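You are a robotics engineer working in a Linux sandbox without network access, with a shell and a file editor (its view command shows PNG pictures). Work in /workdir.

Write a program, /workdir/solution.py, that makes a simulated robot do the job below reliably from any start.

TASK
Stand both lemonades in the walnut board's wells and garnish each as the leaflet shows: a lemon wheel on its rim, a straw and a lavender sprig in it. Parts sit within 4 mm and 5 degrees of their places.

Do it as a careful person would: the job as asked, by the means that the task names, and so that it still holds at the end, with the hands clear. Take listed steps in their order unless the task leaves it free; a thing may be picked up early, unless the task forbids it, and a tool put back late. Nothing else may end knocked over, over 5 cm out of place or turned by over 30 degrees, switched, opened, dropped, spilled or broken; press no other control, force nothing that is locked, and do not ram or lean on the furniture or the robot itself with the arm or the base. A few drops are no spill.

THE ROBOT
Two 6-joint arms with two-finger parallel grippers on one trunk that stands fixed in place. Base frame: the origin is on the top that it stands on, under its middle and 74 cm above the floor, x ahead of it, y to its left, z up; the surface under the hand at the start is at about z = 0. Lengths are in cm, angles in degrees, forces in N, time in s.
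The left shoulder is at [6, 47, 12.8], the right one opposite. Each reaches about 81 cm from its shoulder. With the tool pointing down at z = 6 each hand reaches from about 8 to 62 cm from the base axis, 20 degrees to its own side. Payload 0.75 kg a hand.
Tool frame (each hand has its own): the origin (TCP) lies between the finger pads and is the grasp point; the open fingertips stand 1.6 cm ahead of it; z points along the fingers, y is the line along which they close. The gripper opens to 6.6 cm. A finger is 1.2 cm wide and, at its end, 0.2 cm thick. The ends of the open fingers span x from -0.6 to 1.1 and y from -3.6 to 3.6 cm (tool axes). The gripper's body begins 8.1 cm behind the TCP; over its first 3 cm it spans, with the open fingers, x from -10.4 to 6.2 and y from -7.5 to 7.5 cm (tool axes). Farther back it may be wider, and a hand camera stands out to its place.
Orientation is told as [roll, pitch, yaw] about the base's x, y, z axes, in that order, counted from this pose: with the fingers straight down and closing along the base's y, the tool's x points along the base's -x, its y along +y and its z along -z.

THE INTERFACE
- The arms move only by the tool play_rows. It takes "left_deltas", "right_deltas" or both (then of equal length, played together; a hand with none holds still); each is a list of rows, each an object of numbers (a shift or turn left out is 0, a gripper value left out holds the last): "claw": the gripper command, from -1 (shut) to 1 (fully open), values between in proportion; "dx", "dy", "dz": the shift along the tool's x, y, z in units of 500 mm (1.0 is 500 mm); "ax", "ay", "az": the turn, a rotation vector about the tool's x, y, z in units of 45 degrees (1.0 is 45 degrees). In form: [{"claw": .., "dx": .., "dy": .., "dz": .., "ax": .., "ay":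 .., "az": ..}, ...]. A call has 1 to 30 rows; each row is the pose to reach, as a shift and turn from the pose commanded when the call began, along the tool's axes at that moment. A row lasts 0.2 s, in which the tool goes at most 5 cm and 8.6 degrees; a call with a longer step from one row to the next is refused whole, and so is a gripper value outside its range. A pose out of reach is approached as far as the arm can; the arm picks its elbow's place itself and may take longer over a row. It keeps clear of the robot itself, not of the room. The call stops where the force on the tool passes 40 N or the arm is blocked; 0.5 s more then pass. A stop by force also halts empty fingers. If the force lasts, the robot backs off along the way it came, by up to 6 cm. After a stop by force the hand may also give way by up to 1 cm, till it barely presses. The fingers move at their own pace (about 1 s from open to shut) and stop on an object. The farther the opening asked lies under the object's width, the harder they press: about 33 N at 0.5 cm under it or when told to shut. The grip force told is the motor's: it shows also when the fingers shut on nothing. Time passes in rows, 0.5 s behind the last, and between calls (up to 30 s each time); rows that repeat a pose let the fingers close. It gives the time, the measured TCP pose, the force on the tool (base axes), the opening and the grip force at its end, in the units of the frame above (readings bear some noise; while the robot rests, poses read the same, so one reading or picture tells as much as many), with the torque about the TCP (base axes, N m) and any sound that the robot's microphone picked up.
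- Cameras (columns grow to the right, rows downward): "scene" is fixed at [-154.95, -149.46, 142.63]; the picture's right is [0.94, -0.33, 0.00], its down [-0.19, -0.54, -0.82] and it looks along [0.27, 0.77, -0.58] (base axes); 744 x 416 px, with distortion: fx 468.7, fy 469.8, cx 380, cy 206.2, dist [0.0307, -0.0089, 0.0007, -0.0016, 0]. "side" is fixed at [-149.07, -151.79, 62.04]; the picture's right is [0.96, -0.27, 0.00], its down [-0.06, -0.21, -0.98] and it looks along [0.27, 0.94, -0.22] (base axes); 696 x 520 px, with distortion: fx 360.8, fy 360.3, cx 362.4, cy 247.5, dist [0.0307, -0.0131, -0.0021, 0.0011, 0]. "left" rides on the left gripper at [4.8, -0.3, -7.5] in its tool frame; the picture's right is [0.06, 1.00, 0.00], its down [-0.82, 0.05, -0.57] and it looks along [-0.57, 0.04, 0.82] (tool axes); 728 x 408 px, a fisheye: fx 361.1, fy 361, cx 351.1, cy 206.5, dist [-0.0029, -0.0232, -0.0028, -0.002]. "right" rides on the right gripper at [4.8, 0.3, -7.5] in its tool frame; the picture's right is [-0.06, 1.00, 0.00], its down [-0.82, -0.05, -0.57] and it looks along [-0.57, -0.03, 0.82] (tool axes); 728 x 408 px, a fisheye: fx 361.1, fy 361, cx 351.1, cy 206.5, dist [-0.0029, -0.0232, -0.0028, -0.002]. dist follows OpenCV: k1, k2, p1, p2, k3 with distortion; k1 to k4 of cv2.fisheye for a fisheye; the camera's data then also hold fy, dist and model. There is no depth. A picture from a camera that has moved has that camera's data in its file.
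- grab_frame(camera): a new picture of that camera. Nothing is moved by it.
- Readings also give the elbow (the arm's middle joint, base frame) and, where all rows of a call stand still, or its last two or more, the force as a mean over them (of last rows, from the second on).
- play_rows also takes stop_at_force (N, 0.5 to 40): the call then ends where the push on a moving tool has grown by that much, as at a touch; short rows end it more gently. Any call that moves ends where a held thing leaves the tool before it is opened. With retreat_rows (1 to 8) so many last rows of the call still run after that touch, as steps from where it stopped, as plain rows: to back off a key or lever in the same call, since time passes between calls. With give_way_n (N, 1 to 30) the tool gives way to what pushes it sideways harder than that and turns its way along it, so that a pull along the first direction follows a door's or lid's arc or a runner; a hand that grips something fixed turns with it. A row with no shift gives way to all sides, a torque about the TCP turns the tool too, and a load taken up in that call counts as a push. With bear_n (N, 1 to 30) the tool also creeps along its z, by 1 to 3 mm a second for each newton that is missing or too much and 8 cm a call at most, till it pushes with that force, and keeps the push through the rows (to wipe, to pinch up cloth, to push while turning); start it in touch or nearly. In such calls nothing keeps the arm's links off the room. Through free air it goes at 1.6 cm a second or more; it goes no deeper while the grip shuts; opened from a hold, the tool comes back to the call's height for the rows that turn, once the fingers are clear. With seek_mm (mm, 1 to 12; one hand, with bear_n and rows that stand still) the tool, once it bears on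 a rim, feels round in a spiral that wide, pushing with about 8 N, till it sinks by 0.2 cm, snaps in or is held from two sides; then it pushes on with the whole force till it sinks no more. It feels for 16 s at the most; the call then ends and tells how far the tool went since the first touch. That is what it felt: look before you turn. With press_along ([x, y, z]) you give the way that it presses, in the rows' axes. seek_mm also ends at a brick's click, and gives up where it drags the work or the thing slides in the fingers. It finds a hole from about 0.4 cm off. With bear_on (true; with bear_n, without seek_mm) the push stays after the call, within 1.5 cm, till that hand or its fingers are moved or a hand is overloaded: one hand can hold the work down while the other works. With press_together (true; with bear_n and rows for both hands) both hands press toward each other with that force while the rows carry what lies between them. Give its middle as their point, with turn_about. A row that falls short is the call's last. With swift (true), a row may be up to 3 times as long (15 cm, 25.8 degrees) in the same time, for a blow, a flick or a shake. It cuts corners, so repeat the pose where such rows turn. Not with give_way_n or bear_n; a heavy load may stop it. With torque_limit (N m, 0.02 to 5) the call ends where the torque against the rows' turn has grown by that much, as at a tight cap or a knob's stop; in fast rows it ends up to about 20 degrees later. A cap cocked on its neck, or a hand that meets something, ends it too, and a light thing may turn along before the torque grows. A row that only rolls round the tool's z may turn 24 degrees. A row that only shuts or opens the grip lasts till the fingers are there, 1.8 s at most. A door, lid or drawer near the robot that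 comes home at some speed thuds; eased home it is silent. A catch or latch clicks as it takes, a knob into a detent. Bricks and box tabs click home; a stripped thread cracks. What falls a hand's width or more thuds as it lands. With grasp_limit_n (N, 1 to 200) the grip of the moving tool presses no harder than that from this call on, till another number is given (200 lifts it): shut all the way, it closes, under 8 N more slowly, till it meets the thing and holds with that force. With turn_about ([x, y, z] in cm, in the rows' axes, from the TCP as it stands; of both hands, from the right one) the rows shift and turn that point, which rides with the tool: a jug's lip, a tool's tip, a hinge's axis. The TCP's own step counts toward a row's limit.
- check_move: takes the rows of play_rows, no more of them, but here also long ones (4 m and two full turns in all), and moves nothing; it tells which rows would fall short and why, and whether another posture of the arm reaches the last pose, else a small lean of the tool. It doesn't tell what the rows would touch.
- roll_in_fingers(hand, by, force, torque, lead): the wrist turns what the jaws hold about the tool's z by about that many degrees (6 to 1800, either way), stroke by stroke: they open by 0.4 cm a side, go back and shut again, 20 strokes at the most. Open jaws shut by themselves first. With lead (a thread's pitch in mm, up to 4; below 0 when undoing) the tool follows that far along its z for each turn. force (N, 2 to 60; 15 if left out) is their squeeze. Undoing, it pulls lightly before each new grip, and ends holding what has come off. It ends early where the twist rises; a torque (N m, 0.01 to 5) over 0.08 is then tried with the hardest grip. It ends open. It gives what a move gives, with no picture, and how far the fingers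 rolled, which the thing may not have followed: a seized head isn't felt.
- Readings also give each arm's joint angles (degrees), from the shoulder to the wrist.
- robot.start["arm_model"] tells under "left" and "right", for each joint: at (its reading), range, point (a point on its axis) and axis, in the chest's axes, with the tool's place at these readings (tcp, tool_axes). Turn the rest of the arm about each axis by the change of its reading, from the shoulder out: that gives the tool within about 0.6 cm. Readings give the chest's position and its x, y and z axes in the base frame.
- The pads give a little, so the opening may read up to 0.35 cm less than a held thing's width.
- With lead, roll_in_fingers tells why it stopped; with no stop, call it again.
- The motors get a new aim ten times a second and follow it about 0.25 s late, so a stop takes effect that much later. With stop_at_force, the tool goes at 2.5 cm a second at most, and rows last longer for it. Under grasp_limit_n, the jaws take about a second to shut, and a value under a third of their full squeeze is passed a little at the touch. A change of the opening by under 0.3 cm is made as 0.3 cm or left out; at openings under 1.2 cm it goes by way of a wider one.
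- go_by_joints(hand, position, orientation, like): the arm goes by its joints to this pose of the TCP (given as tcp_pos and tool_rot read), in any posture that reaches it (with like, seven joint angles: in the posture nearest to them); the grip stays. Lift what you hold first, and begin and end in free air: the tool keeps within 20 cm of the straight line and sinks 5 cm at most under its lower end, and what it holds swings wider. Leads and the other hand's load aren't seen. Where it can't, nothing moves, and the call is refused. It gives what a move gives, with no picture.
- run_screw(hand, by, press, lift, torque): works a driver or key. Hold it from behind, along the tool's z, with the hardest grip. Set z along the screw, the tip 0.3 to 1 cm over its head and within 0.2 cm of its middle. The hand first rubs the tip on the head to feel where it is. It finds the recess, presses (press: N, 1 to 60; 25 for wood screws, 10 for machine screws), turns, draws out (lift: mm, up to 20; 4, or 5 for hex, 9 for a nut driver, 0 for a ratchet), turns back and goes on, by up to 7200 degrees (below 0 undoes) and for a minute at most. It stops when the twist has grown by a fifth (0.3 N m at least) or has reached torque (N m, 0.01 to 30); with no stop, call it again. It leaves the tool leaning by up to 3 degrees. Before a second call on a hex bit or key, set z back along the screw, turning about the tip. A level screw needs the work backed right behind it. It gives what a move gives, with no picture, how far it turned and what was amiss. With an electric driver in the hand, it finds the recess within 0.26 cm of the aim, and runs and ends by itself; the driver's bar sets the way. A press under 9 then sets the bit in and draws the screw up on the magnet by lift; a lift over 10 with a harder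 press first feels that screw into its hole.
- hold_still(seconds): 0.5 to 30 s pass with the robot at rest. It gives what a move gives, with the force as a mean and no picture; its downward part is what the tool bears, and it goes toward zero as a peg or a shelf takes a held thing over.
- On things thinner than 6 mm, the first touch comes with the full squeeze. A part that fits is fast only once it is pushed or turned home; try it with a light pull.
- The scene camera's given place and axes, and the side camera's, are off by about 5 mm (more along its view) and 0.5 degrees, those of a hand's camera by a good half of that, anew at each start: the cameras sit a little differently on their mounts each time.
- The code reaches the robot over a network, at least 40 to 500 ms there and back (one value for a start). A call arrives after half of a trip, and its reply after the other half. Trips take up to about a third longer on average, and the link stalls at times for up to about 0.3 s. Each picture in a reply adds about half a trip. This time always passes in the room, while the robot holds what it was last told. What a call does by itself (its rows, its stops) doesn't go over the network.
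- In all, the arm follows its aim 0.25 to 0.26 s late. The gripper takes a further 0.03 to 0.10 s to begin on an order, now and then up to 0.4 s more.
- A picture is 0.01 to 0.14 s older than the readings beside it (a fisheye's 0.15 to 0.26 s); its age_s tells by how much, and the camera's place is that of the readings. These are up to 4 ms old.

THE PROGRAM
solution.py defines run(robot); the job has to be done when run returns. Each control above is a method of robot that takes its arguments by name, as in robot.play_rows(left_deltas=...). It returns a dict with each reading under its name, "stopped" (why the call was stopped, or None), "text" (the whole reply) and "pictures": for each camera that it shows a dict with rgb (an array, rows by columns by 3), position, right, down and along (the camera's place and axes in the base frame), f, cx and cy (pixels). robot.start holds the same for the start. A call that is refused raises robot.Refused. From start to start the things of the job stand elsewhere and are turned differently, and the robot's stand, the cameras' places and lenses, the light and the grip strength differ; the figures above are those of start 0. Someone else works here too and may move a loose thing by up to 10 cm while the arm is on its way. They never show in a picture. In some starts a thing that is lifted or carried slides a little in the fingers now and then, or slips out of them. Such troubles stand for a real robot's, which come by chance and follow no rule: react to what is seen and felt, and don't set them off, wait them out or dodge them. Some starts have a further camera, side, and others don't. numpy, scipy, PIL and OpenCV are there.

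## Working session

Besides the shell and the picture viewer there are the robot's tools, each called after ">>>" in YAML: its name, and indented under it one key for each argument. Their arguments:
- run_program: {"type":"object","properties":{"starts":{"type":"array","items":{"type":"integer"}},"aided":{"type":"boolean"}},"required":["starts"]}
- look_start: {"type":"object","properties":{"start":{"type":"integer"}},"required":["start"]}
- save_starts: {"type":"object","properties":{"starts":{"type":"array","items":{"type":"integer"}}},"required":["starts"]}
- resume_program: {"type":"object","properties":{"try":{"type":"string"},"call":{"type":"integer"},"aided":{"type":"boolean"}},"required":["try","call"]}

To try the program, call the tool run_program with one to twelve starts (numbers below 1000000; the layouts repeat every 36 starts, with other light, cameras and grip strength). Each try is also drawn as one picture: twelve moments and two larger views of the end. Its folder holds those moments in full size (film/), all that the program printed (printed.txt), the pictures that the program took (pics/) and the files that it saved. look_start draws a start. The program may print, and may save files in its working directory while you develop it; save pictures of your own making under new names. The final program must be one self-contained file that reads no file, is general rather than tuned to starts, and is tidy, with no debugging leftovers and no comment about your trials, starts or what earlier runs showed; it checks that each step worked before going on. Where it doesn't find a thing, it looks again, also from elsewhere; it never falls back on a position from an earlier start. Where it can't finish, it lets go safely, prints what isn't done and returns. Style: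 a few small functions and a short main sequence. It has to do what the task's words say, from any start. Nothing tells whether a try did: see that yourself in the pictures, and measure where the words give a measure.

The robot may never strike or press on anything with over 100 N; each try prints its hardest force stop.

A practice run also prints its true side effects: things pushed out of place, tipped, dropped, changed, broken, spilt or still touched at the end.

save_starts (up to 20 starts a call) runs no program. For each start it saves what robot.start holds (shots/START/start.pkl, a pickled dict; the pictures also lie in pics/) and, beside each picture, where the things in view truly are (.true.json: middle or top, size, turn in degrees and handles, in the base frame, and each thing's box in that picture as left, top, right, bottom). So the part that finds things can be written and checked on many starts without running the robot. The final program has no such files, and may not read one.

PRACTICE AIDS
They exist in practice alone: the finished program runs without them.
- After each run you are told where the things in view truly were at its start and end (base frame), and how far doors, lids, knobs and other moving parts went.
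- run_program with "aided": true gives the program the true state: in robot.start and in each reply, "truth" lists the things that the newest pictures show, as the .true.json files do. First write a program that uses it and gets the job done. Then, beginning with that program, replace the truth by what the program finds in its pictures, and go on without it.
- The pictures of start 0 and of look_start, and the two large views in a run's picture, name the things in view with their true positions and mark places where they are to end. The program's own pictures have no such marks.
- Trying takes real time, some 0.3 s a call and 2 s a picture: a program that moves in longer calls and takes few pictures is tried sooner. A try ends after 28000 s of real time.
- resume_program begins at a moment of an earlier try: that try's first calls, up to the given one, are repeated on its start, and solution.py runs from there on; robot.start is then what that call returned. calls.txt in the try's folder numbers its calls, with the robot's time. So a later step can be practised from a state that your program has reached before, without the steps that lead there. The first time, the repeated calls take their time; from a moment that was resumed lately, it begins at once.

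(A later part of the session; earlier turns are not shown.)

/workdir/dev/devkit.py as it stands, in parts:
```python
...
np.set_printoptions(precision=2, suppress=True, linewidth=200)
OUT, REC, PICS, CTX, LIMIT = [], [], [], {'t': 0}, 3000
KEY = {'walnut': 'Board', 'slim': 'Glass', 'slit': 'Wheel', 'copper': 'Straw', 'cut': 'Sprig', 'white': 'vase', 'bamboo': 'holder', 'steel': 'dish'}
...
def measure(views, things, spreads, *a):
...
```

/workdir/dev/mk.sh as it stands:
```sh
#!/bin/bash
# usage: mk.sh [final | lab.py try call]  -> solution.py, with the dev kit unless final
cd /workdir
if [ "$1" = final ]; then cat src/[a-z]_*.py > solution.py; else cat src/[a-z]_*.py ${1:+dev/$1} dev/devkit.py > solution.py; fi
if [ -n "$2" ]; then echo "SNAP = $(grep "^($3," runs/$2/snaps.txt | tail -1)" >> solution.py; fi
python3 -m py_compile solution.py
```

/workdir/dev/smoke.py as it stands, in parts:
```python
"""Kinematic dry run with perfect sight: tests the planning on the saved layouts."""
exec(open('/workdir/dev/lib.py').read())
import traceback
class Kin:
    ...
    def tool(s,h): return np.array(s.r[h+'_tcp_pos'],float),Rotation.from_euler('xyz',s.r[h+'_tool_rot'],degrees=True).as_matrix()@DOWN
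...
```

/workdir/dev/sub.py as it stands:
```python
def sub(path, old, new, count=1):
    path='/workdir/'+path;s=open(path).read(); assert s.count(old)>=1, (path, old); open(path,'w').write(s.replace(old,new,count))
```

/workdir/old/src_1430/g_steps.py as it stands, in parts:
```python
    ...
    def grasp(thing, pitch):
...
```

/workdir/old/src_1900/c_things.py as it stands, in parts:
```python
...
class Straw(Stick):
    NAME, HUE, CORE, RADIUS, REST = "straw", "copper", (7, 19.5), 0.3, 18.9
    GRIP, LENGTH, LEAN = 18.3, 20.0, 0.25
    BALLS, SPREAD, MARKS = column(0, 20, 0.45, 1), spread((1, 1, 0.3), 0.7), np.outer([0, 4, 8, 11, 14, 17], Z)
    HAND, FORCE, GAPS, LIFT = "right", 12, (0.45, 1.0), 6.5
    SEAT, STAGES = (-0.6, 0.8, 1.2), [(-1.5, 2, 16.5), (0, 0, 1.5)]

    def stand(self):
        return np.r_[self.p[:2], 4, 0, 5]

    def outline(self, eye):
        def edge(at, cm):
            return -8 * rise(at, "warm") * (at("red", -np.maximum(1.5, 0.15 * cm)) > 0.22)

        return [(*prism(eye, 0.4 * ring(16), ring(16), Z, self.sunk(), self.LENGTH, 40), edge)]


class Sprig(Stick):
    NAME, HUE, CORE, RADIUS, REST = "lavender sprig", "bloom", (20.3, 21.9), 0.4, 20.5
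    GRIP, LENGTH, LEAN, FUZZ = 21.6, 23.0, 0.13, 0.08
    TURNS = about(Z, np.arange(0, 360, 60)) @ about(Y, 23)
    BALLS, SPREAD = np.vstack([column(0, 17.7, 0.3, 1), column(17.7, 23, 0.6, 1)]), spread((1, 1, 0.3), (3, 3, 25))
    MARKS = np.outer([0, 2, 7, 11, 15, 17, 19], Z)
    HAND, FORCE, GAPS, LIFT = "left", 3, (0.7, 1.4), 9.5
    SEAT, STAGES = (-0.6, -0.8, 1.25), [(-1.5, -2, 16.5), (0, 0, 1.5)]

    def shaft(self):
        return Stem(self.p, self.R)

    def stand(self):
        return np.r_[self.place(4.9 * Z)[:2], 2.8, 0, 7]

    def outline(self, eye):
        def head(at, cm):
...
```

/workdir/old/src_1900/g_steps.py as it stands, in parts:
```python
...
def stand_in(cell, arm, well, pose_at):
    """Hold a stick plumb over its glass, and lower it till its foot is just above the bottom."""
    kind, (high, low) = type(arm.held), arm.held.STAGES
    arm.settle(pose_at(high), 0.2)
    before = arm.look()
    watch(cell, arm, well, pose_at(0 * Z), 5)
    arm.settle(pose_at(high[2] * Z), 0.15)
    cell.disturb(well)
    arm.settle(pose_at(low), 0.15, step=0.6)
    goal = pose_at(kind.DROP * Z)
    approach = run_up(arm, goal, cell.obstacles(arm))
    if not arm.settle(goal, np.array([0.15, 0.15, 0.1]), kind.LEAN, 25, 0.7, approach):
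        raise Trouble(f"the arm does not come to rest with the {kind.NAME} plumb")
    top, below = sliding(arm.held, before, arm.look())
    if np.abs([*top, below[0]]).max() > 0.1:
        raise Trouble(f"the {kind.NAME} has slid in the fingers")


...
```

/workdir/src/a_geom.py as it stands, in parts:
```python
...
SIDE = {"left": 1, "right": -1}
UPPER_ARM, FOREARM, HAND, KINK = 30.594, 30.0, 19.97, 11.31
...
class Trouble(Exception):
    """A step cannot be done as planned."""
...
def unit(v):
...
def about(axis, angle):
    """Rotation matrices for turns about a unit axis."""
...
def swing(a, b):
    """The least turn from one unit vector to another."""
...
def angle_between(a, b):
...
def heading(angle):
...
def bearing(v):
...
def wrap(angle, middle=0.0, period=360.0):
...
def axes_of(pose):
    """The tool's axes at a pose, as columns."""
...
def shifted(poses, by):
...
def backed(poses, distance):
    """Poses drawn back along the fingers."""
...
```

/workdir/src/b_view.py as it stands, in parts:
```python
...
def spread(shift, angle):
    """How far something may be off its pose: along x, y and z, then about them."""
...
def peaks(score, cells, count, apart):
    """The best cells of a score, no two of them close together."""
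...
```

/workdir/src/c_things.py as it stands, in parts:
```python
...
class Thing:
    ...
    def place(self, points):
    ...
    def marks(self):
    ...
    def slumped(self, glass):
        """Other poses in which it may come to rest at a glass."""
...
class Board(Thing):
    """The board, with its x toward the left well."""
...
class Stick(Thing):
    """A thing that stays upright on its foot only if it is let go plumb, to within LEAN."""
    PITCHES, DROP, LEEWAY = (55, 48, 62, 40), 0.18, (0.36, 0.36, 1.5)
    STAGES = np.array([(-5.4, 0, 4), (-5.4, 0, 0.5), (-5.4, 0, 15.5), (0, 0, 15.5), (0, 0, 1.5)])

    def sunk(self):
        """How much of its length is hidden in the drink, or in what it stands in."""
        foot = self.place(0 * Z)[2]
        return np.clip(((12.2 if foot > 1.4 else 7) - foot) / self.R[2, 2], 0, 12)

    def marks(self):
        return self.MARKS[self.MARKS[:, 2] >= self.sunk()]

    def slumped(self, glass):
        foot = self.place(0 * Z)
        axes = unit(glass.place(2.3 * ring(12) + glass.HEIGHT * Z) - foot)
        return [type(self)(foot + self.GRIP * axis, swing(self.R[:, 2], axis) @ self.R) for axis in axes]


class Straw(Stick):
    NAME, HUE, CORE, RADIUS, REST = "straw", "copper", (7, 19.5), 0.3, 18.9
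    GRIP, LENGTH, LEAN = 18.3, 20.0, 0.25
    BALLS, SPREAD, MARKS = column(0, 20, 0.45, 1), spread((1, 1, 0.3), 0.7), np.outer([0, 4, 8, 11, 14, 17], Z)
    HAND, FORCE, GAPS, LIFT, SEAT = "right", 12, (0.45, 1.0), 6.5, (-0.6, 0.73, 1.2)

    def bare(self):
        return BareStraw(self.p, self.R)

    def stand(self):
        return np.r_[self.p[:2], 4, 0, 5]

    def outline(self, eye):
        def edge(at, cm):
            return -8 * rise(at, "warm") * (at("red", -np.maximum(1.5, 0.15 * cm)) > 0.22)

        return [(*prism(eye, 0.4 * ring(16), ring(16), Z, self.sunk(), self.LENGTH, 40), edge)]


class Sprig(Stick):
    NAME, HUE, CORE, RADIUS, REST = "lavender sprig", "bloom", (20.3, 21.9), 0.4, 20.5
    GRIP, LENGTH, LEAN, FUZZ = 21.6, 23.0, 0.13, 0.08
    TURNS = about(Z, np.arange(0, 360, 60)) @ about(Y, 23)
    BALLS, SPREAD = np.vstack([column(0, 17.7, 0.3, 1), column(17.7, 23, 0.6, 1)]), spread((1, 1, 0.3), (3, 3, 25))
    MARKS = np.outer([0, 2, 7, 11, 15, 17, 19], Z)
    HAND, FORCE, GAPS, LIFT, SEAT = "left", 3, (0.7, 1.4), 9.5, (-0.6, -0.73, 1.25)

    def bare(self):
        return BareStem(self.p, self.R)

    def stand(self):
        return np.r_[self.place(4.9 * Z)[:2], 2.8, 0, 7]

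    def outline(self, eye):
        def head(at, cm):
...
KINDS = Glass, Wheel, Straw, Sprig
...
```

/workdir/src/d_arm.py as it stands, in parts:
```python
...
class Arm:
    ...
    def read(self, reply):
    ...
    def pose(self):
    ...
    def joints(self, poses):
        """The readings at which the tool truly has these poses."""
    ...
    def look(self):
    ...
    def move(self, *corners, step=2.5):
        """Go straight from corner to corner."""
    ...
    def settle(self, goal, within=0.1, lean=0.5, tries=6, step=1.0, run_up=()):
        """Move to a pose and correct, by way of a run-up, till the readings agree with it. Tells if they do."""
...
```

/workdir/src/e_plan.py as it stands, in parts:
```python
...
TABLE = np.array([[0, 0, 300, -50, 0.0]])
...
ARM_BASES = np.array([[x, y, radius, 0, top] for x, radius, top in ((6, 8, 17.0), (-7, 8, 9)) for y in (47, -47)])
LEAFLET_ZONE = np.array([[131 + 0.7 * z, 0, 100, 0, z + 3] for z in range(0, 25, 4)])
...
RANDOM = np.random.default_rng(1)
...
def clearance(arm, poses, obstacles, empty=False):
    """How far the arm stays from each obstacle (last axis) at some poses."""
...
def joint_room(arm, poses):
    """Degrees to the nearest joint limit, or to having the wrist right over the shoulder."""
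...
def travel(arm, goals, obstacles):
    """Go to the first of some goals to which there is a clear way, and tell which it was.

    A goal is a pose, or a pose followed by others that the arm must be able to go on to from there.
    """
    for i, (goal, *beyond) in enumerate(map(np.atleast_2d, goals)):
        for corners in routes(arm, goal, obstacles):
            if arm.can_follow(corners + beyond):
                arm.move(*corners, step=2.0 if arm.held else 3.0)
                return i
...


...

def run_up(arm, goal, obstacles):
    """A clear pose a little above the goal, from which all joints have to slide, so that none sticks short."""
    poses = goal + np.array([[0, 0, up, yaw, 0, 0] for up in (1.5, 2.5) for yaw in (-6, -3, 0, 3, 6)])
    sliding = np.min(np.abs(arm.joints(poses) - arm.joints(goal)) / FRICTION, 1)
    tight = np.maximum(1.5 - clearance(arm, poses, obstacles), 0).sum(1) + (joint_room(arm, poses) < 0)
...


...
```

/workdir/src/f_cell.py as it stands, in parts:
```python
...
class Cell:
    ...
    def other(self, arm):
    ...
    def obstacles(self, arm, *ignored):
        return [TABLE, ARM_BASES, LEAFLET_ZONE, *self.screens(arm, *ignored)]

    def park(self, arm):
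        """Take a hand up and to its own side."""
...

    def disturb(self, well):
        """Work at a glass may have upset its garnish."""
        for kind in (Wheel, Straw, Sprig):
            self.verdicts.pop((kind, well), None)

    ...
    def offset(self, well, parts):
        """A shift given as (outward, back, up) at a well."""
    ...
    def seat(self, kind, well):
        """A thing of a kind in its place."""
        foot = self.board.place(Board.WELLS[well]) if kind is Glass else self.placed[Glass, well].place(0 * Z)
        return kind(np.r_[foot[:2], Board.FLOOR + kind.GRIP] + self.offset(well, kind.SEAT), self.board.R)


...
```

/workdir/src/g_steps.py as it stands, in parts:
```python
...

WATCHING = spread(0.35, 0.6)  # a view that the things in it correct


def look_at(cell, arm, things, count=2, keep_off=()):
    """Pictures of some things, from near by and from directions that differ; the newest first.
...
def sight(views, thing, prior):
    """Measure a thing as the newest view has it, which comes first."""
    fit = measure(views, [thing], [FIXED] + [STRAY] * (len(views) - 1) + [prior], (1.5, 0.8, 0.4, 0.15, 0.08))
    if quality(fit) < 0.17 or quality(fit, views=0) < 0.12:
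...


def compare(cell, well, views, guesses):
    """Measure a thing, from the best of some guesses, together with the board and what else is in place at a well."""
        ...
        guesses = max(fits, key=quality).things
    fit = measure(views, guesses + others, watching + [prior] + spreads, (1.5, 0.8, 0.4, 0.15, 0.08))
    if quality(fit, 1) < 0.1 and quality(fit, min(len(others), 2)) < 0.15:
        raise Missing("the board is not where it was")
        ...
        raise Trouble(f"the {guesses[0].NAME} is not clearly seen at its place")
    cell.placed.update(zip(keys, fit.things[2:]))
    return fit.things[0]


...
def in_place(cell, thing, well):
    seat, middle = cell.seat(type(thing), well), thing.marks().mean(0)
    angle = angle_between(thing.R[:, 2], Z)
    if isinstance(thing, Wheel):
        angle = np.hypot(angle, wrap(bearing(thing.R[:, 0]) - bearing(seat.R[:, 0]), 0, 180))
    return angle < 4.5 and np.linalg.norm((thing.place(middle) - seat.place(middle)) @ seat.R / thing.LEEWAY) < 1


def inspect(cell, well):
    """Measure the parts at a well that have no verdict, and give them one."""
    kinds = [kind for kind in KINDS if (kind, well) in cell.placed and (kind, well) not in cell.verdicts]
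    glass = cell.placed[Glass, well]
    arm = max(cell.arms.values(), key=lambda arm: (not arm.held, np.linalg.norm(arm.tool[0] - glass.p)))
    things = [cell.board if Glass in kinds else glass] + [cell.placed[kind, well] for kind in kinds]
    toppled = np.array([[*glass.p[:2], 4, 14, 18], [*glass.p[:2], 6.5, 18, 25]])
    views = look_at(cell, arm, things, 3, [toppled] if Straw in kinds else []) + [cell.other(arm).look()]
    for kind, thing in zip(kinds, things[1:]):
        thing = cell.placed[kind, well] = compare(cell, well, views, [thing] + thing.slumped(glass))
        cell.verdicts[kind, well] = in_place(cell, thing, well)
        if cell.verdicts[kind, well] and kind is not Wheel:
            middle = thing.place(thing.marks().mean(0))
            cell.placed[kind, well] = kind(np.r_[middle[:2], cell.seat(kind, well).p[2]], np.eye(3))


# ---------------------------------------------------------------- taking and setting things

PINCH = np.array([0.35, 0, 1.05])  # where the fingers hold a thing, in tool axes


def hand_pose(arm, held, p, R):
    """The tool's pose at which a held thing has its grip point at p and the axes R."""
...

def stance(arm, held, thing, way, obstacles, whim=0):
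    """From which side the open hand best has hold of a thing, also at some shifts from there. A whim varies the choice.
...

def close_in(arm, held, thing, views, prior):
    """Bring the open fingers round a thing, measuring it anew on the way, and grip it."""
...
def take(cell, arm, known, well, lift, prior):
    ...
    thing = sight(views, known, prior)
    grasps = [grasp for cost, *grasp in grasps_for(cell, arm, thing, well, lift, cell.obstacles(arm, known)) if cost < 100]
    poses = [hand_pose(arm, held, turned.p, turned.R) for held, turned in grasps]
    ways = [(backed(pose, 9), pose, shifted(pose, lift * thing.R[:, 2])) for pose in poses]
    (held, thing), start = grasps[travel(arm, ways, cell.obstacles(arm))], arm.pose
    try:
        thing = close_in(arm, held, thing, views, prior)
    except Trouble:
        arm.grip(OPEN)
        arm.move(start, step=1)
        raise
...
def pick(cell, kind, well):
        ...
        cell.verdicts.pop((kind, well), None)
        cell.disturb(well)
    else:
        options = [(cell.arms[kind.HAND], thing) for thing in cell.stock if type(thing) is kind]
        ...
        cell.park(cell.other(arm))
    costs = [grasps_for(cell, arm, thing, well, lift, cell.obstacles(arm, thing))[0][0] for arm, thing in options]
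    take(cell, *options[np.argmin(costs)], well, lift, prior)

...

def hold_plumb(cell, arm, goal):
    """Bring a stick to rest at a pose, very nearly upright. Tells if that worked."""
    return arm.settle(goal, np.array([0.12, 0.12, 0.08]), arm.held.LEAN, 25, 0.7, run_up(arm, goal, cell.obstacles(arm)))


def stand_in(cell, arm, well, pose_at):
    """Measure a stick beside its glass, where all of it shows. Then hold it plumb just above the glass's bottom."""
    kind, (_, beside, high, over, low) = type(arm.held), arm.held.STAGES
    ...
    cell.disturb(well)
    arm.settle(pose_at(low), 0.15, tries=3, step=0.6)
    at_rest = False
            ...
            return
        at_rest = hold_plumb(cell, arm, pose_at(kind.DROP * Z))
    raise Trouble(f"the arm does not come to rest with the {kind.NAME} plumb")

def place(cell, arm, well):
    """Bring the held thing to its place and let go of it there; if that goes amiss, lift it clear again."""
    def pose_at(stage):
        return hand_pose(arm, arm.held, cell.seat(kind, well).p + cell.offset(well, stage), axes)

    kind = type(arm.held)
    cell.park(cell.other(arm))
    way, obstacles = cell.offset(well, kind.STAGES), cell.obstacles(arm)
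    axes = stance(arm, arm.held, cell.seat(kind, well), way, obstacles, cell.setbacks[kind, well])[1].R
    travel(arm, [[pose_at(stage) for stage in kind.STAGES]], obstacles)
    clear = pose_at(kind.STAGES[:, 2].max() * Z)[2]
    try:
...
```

```bash
cd /workdir; cp -r src old/src_2100; cat > /tmp/p.py <<'E'
exec(open('/workdir/dev/sub.py').read())
C='src/c_things.py';G='src/g_steps.py';F='src/f_cell.py';P='src/e_plan.py';M='src/z_main.py'
sub(C,'''    """A thing that stays upright on its foot only if it is let go plumb, to within LEAN."""
    PITCHES, DROP, LEEWAY = (55, 48, 62, 40), 0.18, (0.36, 0.36, 1.5)
    STAGES = np.array([(-5.4, 0, 4), (-5.4, 0, 0.5), (-5.4, 0, 15.5), (0, 0, 15.5), (0, 0, 1.5)])
''','''    """A thing that stays on its foot only if it is let go in the right direction, to within LEAN."""
    PITCHES = 55, 48, 62, 40
    STAGES = np.array([(-5.4, 0, 4), (-5.4, 0, 0.6), (-5.4, 0, 15.5), (0, -0.5, 15.5), (0, -0.5, 1.7)])
''')
sub(C,'''    GRIP, LENGTH, LEAN = 18.3, 20.0, 0.25
''','''    GRIP, LENGTH, LEAN = 18.3, 20.0, 0.4
''')
sub(C,'''    HAND, FORCE, GAPS, LIFT, SEAT = "right", 12, (0.45, 1.0), 6.5, (-0.6, 0.73, 1.2)
''','''    HAND, FORCE, GAPS, LIFT = "right", 12, (0.45, 1.0), 6.5
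    SEAT, DROP, LEEWAY = (-0.6, 0.66, 1.2), 0.45, (0.38, 0.38, 1.5)
''')
sub(C,'''class Sprig(Stick):
''','''class Sprig(Stick):
    """Its stem is too thin to stand on, so its head is leant on the straw's top, their axes TOUCH apart."""
''')
sub(C,"GRIP, LENGTH, LEAN, FUZZ = 21.6, 23.0, 0.13, 0.08","GRIP, LENGTH, LEAN, TOUCH, FUZZ = 21.6, 23.0, 0.2, 1.12, 0.08")
sub(C,'''    HAND, FORCE, GAPS, LIFT, SEAT = "left", 3, (0.7, 1.4), 9.5, (-0.6, -0.73, 1.25)
''','''    HAND, FORCE, GAPS, LIFT = "left", 3, (0.7, 1.4), 9.5
    SEAT, DROP, LEEWAY = (-0.6, -0.95, 1.25), 0.3, (0.55, 0.55, 1.5)
''')
sub(F,"return [TABLE, ARM_BASES, LEAFLET_ZONE,","return [ARM_BASES, TABLE, LEAFLET_ZONE,")
sub(F,'''    def disturb(self, well):
        """Work at a glass may have upset its garnish."""
        for kind in (Wheel, Straw, Sprig):
''','''    def disturb(self, well, kinds=(Straw, Sprig)):
        """Work at a glass may have upset its garnish."""
        for kind in kinds:
''')
sub(F,'''        foot = self.board.place(Board.WELLS[well]) if kind is Glass else self.placed[Glass, well].place(0 * Z)
        return kind(np.r_[foot[:2], Board.FLOOR + kind.GRIP] + self.offset(well, kind.SEAT), self.board.R)
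''','''        middle = self.board.place(Board.WELLS[well]) if kind is Glass else self.placed[Glass, well].place(0 * Z)
        foot, axis = np.r_[middle[:2], Board.FLOOR] + self.offset(well, kind.SEAT), Z
        if kind is Sprig:
            reach = (self.placed.get((Straw, well)) or self.seat(Straw, well)).place(Straw.LENGTH * Z) - foot
            axis = unit(reach - Sprig.TOUCH * unit(reach * [1, 1, 0]))
        return kind(foot + kind.GRIP * axis, swing(Z, axis) @ self.board.R)
''')
sub(P,'''def run_up(arm, goal, obstacles):
    """A clear pose a little above the goal, from which all joints have to slide, so that none sticks short."""
    poses = goal + np.array([[0, 0, up, yaw, 0, 0] for up in (1.5, 2.5) for yaw in (-6, -3, 0, 3, 6)])
''','''def run_up(arm, near, goal, obstacles):
    """A clear pose about a near one, from which all joints have to slide to the goal, so that none sticks short."""
    poses = near + np.array([[0, 0, up, yaw, 0, 0] for up in (0, 1) for yaw in (-6, -3, 0, 3, 6)])
''')
sub(G,'''    fit = measure(views, guesses + others, watching + [prior] + spreads, (1.5, 0.8, 0.4, 0.15, 0.08))
''','''    fits = [measure(views, guesses + others, watching + [prior] + spreads, reaches) for reaches in (FAR, FAR[2:])]
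    fit = max(fits, key=lambda fit: fit.hits.sum())
''')
sub(G,"+ [prior], (1.5, 0.8, 0.4, 0.15, 0.08))","+ [prior], FAR)")
sub(G,'''WATCHING = spread(0.35, 0.6)  # a view that the things in it correct
''','''WATCHING = spread(0.35, 0.6)  # a view that the things in it correct
FAR = 1.5, 0.8, 0.4, 0.15, 0.08  # reaches for a thing that may be well off its pose
''')
sub(G,"    cell.placed.update(zip(keys, fit.things[2:]))\n","    cell.placed.update((key, thing) for key, thing in zip(keys, fit.things[2:]) if key[0] is not Wheel)\n")
sub(G,'''    seat, middle = cell.seat(type(thing), well), thing.marks().mean(0)
    angle = angle_between(thing.R[:, 2], Z)
    if isinstance(thing, Wheel):
        angle = np.hypot(angle, wrap(bearing(thing.R[:, 0]) - bearing(seat.R[:, 0]), 0, 180))
    return angle < 4.5 and np.linalg.norm((thing.place(middle) - seat.place(middle)) @ seat.R / thing.LEEWAY) < 1
''','''    """Whether a measured thing is in its place. A wheel that was found so before gets the benefit of the doubt."""
    seat, middle = cell.seat(type(thing), well), thing.marks().mean(0)
    angle, doubt = angle_between(thing.R[:, 2], Z), 1
    if isinstance(thing, Wheel):
        angle = np.hypot(angle, wrap(bearing(thing.R[:, 0]) - bearing(seat.R[:, 0]), 0, 180))
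        doubt = 1.5 if (Straw, well) in cell.placed else 1
    return max(angle / 4.8, np.linalg.norm((thing.place(middle) - seat.place(middle)) @ seat.R / thing.LEEWAY)) < doubt
''')
s=open('/workdir/'+G).read()
a=s.index('def inspect(');b=s.index('# ---------------------------------------------------------------- taking')
s=s[:a]+'''def inspect(cell, well):
    """Measure the parts at a well that have no verdict, and give them one; a bad one only after a second look."""
    kinds = [kind for kind in KINDS if (kind, well) in cell.placed and (kind, well) not in cell.verdicts]
    glass, views = cell.placed[Glass, well], []
    arm = max(cell.arms.values(), key=lambda arm: (not arm.held, np.linalg.norm(arm.tool[0] - glass.p)))
    toppled = [np.array([[*glass.p[:2], 4, 14, 18], [*glass.p[:2], 6.5, 18, 25]])] if (Straw, well) in cell.placed else []
    for _ in range(2):
        things = [cell.board if Glass in kinds else glass] + [cell.placed[kind, well] for kind in kinds]
        views = look_at(cell, arm, things, 3, toppled) + (views or [cell.other(arm).look()])
        for kind, thing in zip(kinds, things[1:]):
            thing = cell.placed[kind, well] = compare(cell, well, views, [thing] + thing.slumped(glass))
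            cell.verdicts[kind, well] = in_place(cell, thing, well)
            if cell.verdicts[kind, well] and kind is not Wheel:
                seat, middle = cell.seat(kind, well), thing.marks().mean(0)
                cell.placed[kind, well] = kind(seat.p + (thing.place(middle) - seat.place(middle)) * [1, 1, 0], seat.R)
        kinds = [kind for kind in kinds if not cell.verdicts[kind, well]]
        if not kinds:
            return


'''+s[b:]
a=s.index('def stance(');b=s.index('def close_in(')
s=s[:a]+'''def stances(arm, held, thing, way, obstacles, whim=0):
    """From which sides the open hand can have hold of a thing, also at some shifts from there. A whim varies the choice.

    Gives a few that differ, the best first: how badly each goes, and the thing turned to suit.
    How near the hand may come to the first obstacle, the robot's own body, is left to the robot.
    """
    R = thing.R @ about(Z, thing.SPINS)
    poses = hand_pose(arm, held, thing.p, R)
    sweep = np.array([backed(poses, back) for back in (0, 2, 5, 9)] +
                     [shifted(poses, by * [1, 1, share]) for by in way for share in (0.3, 0.6, 1)])
    clear, room = clearance(arm, sweep, obstacles, empty=True).min(0), joint_room(arm, sweep).min(0)
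    cost = np.sum(np.maximum(3 - clear, 0) ** 2, -1) + 0.02 * np.maximum(15 - room, 0) ** 2
    cost += 1e-4 * np.sum(arm.joints(poses)[:, 3::2] ** 2, -1) + min(whim, 2) * RANDOM.random(len(cost))
    score = (clear[:, 1:].min(-1) > 0) * (room > 1) / (1 + cost)
    best = [int(i) for _, _, i in peaks(score, np.c_[heading(thing.SPINS)[:, :2], range(len(R))], 3, 0.5)]
    return [(cost[i], type(thing)(thing.p, R[i])) for i in best]


def grasps_for(cell, arm, thing, well, lift, obstacles):
    """Grasps for both taking a thing and setting it, the best first: cost, the thing in tool axes, the thing turned."""
    seat, grasps = cell.seat(type(thing), well), []
    for pitch in thing.PITCHES:
        held = type(thing)(PINCH, axes_of(np.array([0, 0, 0, 0, pitch, 0.0])).T)
        taking = stances(arm, held, thing, [lift * thing.R[:, 2]], obstacles, cell.setbacks[type(thing), well])
        setting = stances(arm, held, seat, cell.offset(well, seat.STAGES), obstacles)[:1]
        for (first, turned), (second, _) in product(taking, setting):
            grasps.append((first + second + 0.05 * abs(pitch - thing.PITCHES[0]), held, turned))
    return sorted(grasps, key=lambda grasp: grasp[0])


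'''+s[b:]
open('/workdir/'+G,'w').write(s)
sub(G,'''    grasps = [grasp for cost, *grasp in grasps_for(cell, arm, thing, well, lift, cell.obstacles(arm, known)) if cost < 100]
    poses = [hand_pose(arm, held, turned.p, turned.R) for held, turned in grasps]
    ways = [(backed(pose, 9), pose, shifted(pose, lift * thing.R[:, 2])) for pose in poses]
    (held, thing), start = grasps[''','''    grasps, spare = grasps_for(cell, arm, thing, well, lift, cell.obstacles(arm, known)), 0.7 * SIDE[arm.hand] * Y
    poses = [hand_pose(arm, held, turned.p, turned.R) for _, held, turned in grasps]
    ways = [(backed(pose, 9), shifted(pose, spare), shifted(pose, spare + lift * thing.R[:, 2])) for pose in poses]
    (_, held, thing), start = grasps[''')
sub(G,'''    costs = [grasps_for(cell, arm, thing, well, lift, cell.obstacles(arm, thing))[0][0] for arm, thing in options]
''','''    grasps = [grasps_for(cell, arm, thing, well, lift, cell.obstacles(arm, thing)) for arm, thing in options]
    costs = [each[0][0] if each else np.inf for each in grasps]
''')
sub(G,'''def hold_plumb(cell, arm, goal):
    """Bring a stick to rest at a pose, very nearly upright. Tells if that worked."""
    return arm.settle(goal, np.array([0.12, 0.12, 0.08]), arm.held.LEAN, 25, 0.7, run_up(arm, goal, cell.obstacles(arm)))


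''','')
sub(G,'''Then hold it plumb just above the glass's bottom."""''','''Then hold it just above the glass's bottom."""''')
sub(G,'''        at_rest = hold_plumb(cell, arm, pose_at(kind.DROP * Z))
    raise Trouble(f"the arm does not come to rest with the {kind.NAME} plumb")''','''        goal = pose_at(kind.DROP * Z)
        way = run_up(arm, pose_at(low), goal, cell.obstacles(arm))
        at_rest = arm.settle(goal, np.array([0.09, 0.09, 0.14]), kind.LEAN, 25, 0.7, way)
    raise Trouble(f"the arm does not come to rest with the {kind.NAME} at its place")''')
sub(G,'''    def pose_at(stage):
        return hand_pose(arm, arm.held, cell.seat(kind, well).p + cell.offset(well, stage), axes)

    kind = type(arm.held)
    cell.park(cell.other(arm))
    way, obstacles = cell.offset(well, kind.STAGES), cell.obstacles(arm)
    axes = stance(arm, arm.held, cell.seat(kind, well), way, obstacles, cell.setbacks[kind, well])[1].R
    travel(arm, [[pose_at(stage) for stage in kind.STAGES]], obstacles)
''','''    def pose_at(stage, turned=None):
        seat, R = cell.seat(kind, well), (turned or chosen).R
        return hand_pose(arm, arm.held, seat.p + cell.offset(well, stage), swing(R[:, 2], seat.R[:, 2]) @ R)

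    kind = type(arm.held)
    cell.park(cell.other(arm))
    way, obstacles = cell.offset(well, kind.STAGES), cell.obstacles(arm)
    sides = [turned for _, turned in stances(arm, arm.held, cell.seat(kind, well), way, obstacles, cell.setbacks[kind, well])]
    chosen = sides[travel(arm, [[pose_at(stage, turned) for stage in kind.STAGES] for turned in sides], obstacles)]
''')
sub(P,'''    for i, (goal, *beyond) in enumerate(map(np.atleast_2d, goals)):''','''    for i, (goal, *beyond) in enumerate(map(np.atleast_2d, goals)):''')
sub(M,"            cell.disturb(well)\n","            cell.disturb(well, (Wheel, Straw, Sprig))\n")
E
python3 /tmp/p.py; grep -n "stance\b\|stance(" dev/smoke.py dev/devkit.py; cat dev/smoke.py | head -60
```

```text
"""Kinematic dry run with perfect sight: tests the planning on the saved layouts."""
exec(open('/workdir/dev/lib.py').read())
import traceback
class Kin:
    class Refused(Exception): pass
    def __init__(s,start):
        s.start=start;s.r={k:v for k,v in start.items()};s.r['text']='';s.r['stopped']=None;s.t=0;s.calls=0;s.pics=0
    def tool(s,h): return np.array(s.r[h+'_tcp_pos'],float),Rotation.from_euler('xyz',s.r[h+'_tool_rot'],degrees=True).as_matrix()@DOWN
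    def check_move(s,**k): return {'text':''}
    def hold_still(s,seconds): s.t+=seconds;s.calls+=1;return dict(s.r)
    def grab_frame(s,camera):
        s.pics+=1;s.calls+=1;a=s.cell.arms[camera];p,R=s.tool(camera);A=R@a.given_mount[1]
        return dict(s.r,pictures={camera:dict(s.start['pictures'][camera],position=p+R@a.given_mount[0],right=A[:,0],down=A[:,1],along=A[:,2])})
    def play_rows(s,left_deltas=None,right_deltas=None,grasp_limit_n=None,**kw):
        h='left' if left_deltas else 'right';rows=left_deltas or right_deltas;p,R=s.tool(h);s.calls+=1;s.t+=.2*len(rows)+.5
        assert 1<=len(rows)<=30,len(rows)
        D=np.array([[r.get(k,0) for k in('dx','dy','dz','ax','ay','az')] for r in [{}]+rows]);Rs=turn(45*D[:,3:])
        st=np.linalg.norm(np.diff(50*D[:,:3],axis=0),axis=1).max();tu=np.linalg.norm(turned_by(np.swapaxes(Rs[:-1],1,2)@Rs[1:]),axis=1).max()
        assert st<=5 and tu<=8.6,(st,tu)
        if 'claw' in rows[-1]:
            g=(rows[-1]['claw']+1)*3.3;s.r[h+'_finger_gap']=g if g>.1 else {30:5.5,5:.6,12:.68,3:1.}.get(grasp_limit_n,.6)
            return dict(s.r)
        p,R=p+R@D[-1,:3]*50,R@Rs[-1]
        q=inverse(h,p,R);e,w=forward(h,q)[2:]
        q[1]+=.02*np.linalg.norm((w-shoulder(h))[:2])*0;q0=s.cell.arms[h].q
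        def droop(q):
            e,w=forward(h,q)[2:];return np.array([0,.02*np.linalg.norm((w-shoulder(h))[:2]),.017*np.linalg.norm((w-e)[:2]),0,0,0])
        # rows count from the last command
        a=s.cell.arms[h];c=a.q+FRICTION*a.slack-droop(a.q);p,R=forward(h,c)[:2]
        q=inverse(h,p+R@D[-1,:3]*50,R@Rs[-1]);q=q+droop(q+droop(q));p,R=forward(h,q)[:2]
        s.r[h+'_tcp_pos']=p;s.r[h+'_tool_rot']=Rotation.from_matrix(R@DOWN).as_euler('xyz',degrees=True)
        return dict(s.r)
Cell0=Cell
def true_things(n):
    T={}
    for c in('scene','side','left','right'):
        f=f'/workdir/shots/{n}/pics/000_{c}.true.json'
        if os.path.exists(f):
            for t in json.load(open(f))['things']: T[t['name'],tuple(t['centre'])]=t
    out=[];board=None
    for t in T.values():
        k=KEY.get(t['name'].split()[0]);c=np.array(t['centre']);R=about(Z,t['yaw'])@about(Y,t['tilt'])
        if k=='board': board=Board(c*[1,1,0],about(Z,wrap(t['yaw'],90,180)))
        for kind,name,m in((Glass,'glass',7.5),(Wheel,'wheel',0),(Straw,'straw',10),(Sprig,'sprig',11.5)):
            if k==name: out.append(kind(c+(kind.GRIP-m)*R[:,2],R))
    return board,out
def smoke(n,verbose=False):
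    G=globals();G['Cell']=Cell0;rob=Kin(pickle.load(open(f'/workdir/shots/{n}/start.pkl','rb')));cell=rob.cell=Cell(rob);board,things=true_things(n);notes=[]
    def ready(cell):
        cell.board=board;cell.stock=list(things);cell.stands=[t.stand()[None] for t in things]
        for arm in cell.arms.values(): cell.park(arm)
    def share(views,t): return [round(float(v.shows(v.pixels(t.place(t.MARKS))).mean()),1) for v in views]
    def sight(views,thing,prior): return thing
    def compare(cell,well,views,guesses):
        t=guesses[0];d=[unit((v.p-t.p)*[1,1,0]) for v in views[:2]];a=angle_between(*d)
        s=f'{t.NAME[:6]} w{well} z{t.p[2]:.1f} apart {a:.0f} dist {[int(np.linalg.norm(v.p-t.p)) for v in views[:2]]} elev {[int(90-angle_between(v.p-t.p,Z)) for v in views[:2]]} {share(views[:2],t)}'
        if verbose: print('   ',s)
        elif a<35 or a>150: notes.append(s)
        return t
    G.update(get_ready=ready,sight=sight,compare=compare,survey=lambda *a:None,plumb=lambda views,stick,board:stick,slide=lambda *a:0,search=lambda *a:notes.append('SEARCH'),print=lambda *a,**k:__builtins__.print(*a,**k))
```

```bash
cd /workdir; cat > /tmp/p.py <<'E'
exec(open('/workdir/dev/sub.py').read())
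C='src/c_things.py';G='src/g_steps.py';F='src/f_cell.py';P='src/e_plan.py';M='src/z_main.py'
sub(F,'''            reach = (self.placed.get((Straw, well)) or self.seat(Straw, well)).place(Straw.LENGTH * Z) - foot
''','''            straw = self.placed[Straw, well] if self.verdicts.get((Straw, well)) else self.seat(Straw, well)
            reach = straw.place(Straw.LENGTH * Z) - foot
''')
sub(G,'''    cell.disturb(well)
    arm.settle(pose_at(low)''','''    arm.settle(pose_at(low)''')
sub(G,'''    except Trouble:
        arm.move(np.r_[arm.pose[:2], clear''','''    except Trouble:
        cell.disturb(well)
        arm.move(np.r_[arm.pose[:2], clear''')
sub('dev/devkit.py',"LIMIT = [], [], [], {'t': 0}, 3000","LIMIT = [], [], [], {'t': 0}, 2300")
E
python3 /tmp/p.py; sed -n 60,90p dev/smoke.py; (python3 dev/smoke.py 1 15 > /tmp/s1.txt 2>&1 & python3 dev/smoke.py 31 7 > /tmp/s2.txt 2>&1; wait); cat /tmp/s1.txt /tmp/s2.txt | cut -c1-250
```

```text
    G.update(get_ready=ready,sight=sight,compare=compare,survey=lambda *a:None,plumb=lambda views,stick,board:stick,slide=lambda *a:0,search=lambda *a:notes.append('SEARCH'),print=lambda *a,**k:__builtins__.print(*a,**k))
    t0=time.process_time()
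    G['Cell']=lambda robot:cell
    try: run(rob)
    except Exception: notes.append(traceback.format_exc()[-500:])
    print(n,f'placed {len(cell.placed)} ok {sum(cell.verdicts.values())} setbacks {sum(cell.setbacks.values())} t {rob.t:.0f} calls {rob.calls} pics {rob.pics} cpu {time.process_time()-t0:.0f}',*notes,sep=' | ',flush=True)
if __name__=='__main__':
    for n in sys.argv[1:]: smoke(int(n),len(sys.argv)==2)
1 | placed 8 ok 8 setbacks 0 t 887 calls 621 pics 184 cpu 56 | straw w1 z20.9 apart 31 dist [25, 21] elev [12, 26] [1.0, 1.0]
15 | placed 8 ok 8 setbacks 0 t 949 calls 632 pics 184 cpu 59 | straw w0 z20.9 apart 29 dist [32, 21] elev [7, -4] [1.0, 1.0] | straw w1 z20.8 apart 32 dist [17, 16] elev [-14, 11] [0.8, 1.0] | lavend w0 z24.2 apart 14 dist [16, 29] elev [-13, 5] [1.
31 | placed 8 ok 8 setbacks 0 t 913 calls 630 pics 184 cpu 54 | lavend w1 z24.2 apart 31 dist [31, 19] elev [-10, 6] [1.0, 1.0] | lavend w0 z24.2 apart 154 dist [19, 18] elev [0, -8] [1.0, 1.0] | lavend w0 z23.9 apart 35 dist [24, 20] elev [2, -13] [
7 | placed 8 ok 8 setbacks 0 t 867 calls 616 pics 184 cpu 58 | glass w0 z12.2 apart 31 dist [28, 20] elev [18, 13] [1.0, 0.7] | lavend w1 z24.2 apart 30 dist [23, 27] elev [7, -6] [1.0, 1.0] | lavend w0 z23.9 apart 34 dist [23, 20] elev [-1, -12] [1.
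```

```bash
cd /workdir; dev/mk.sh
```

```text
(no output)
```

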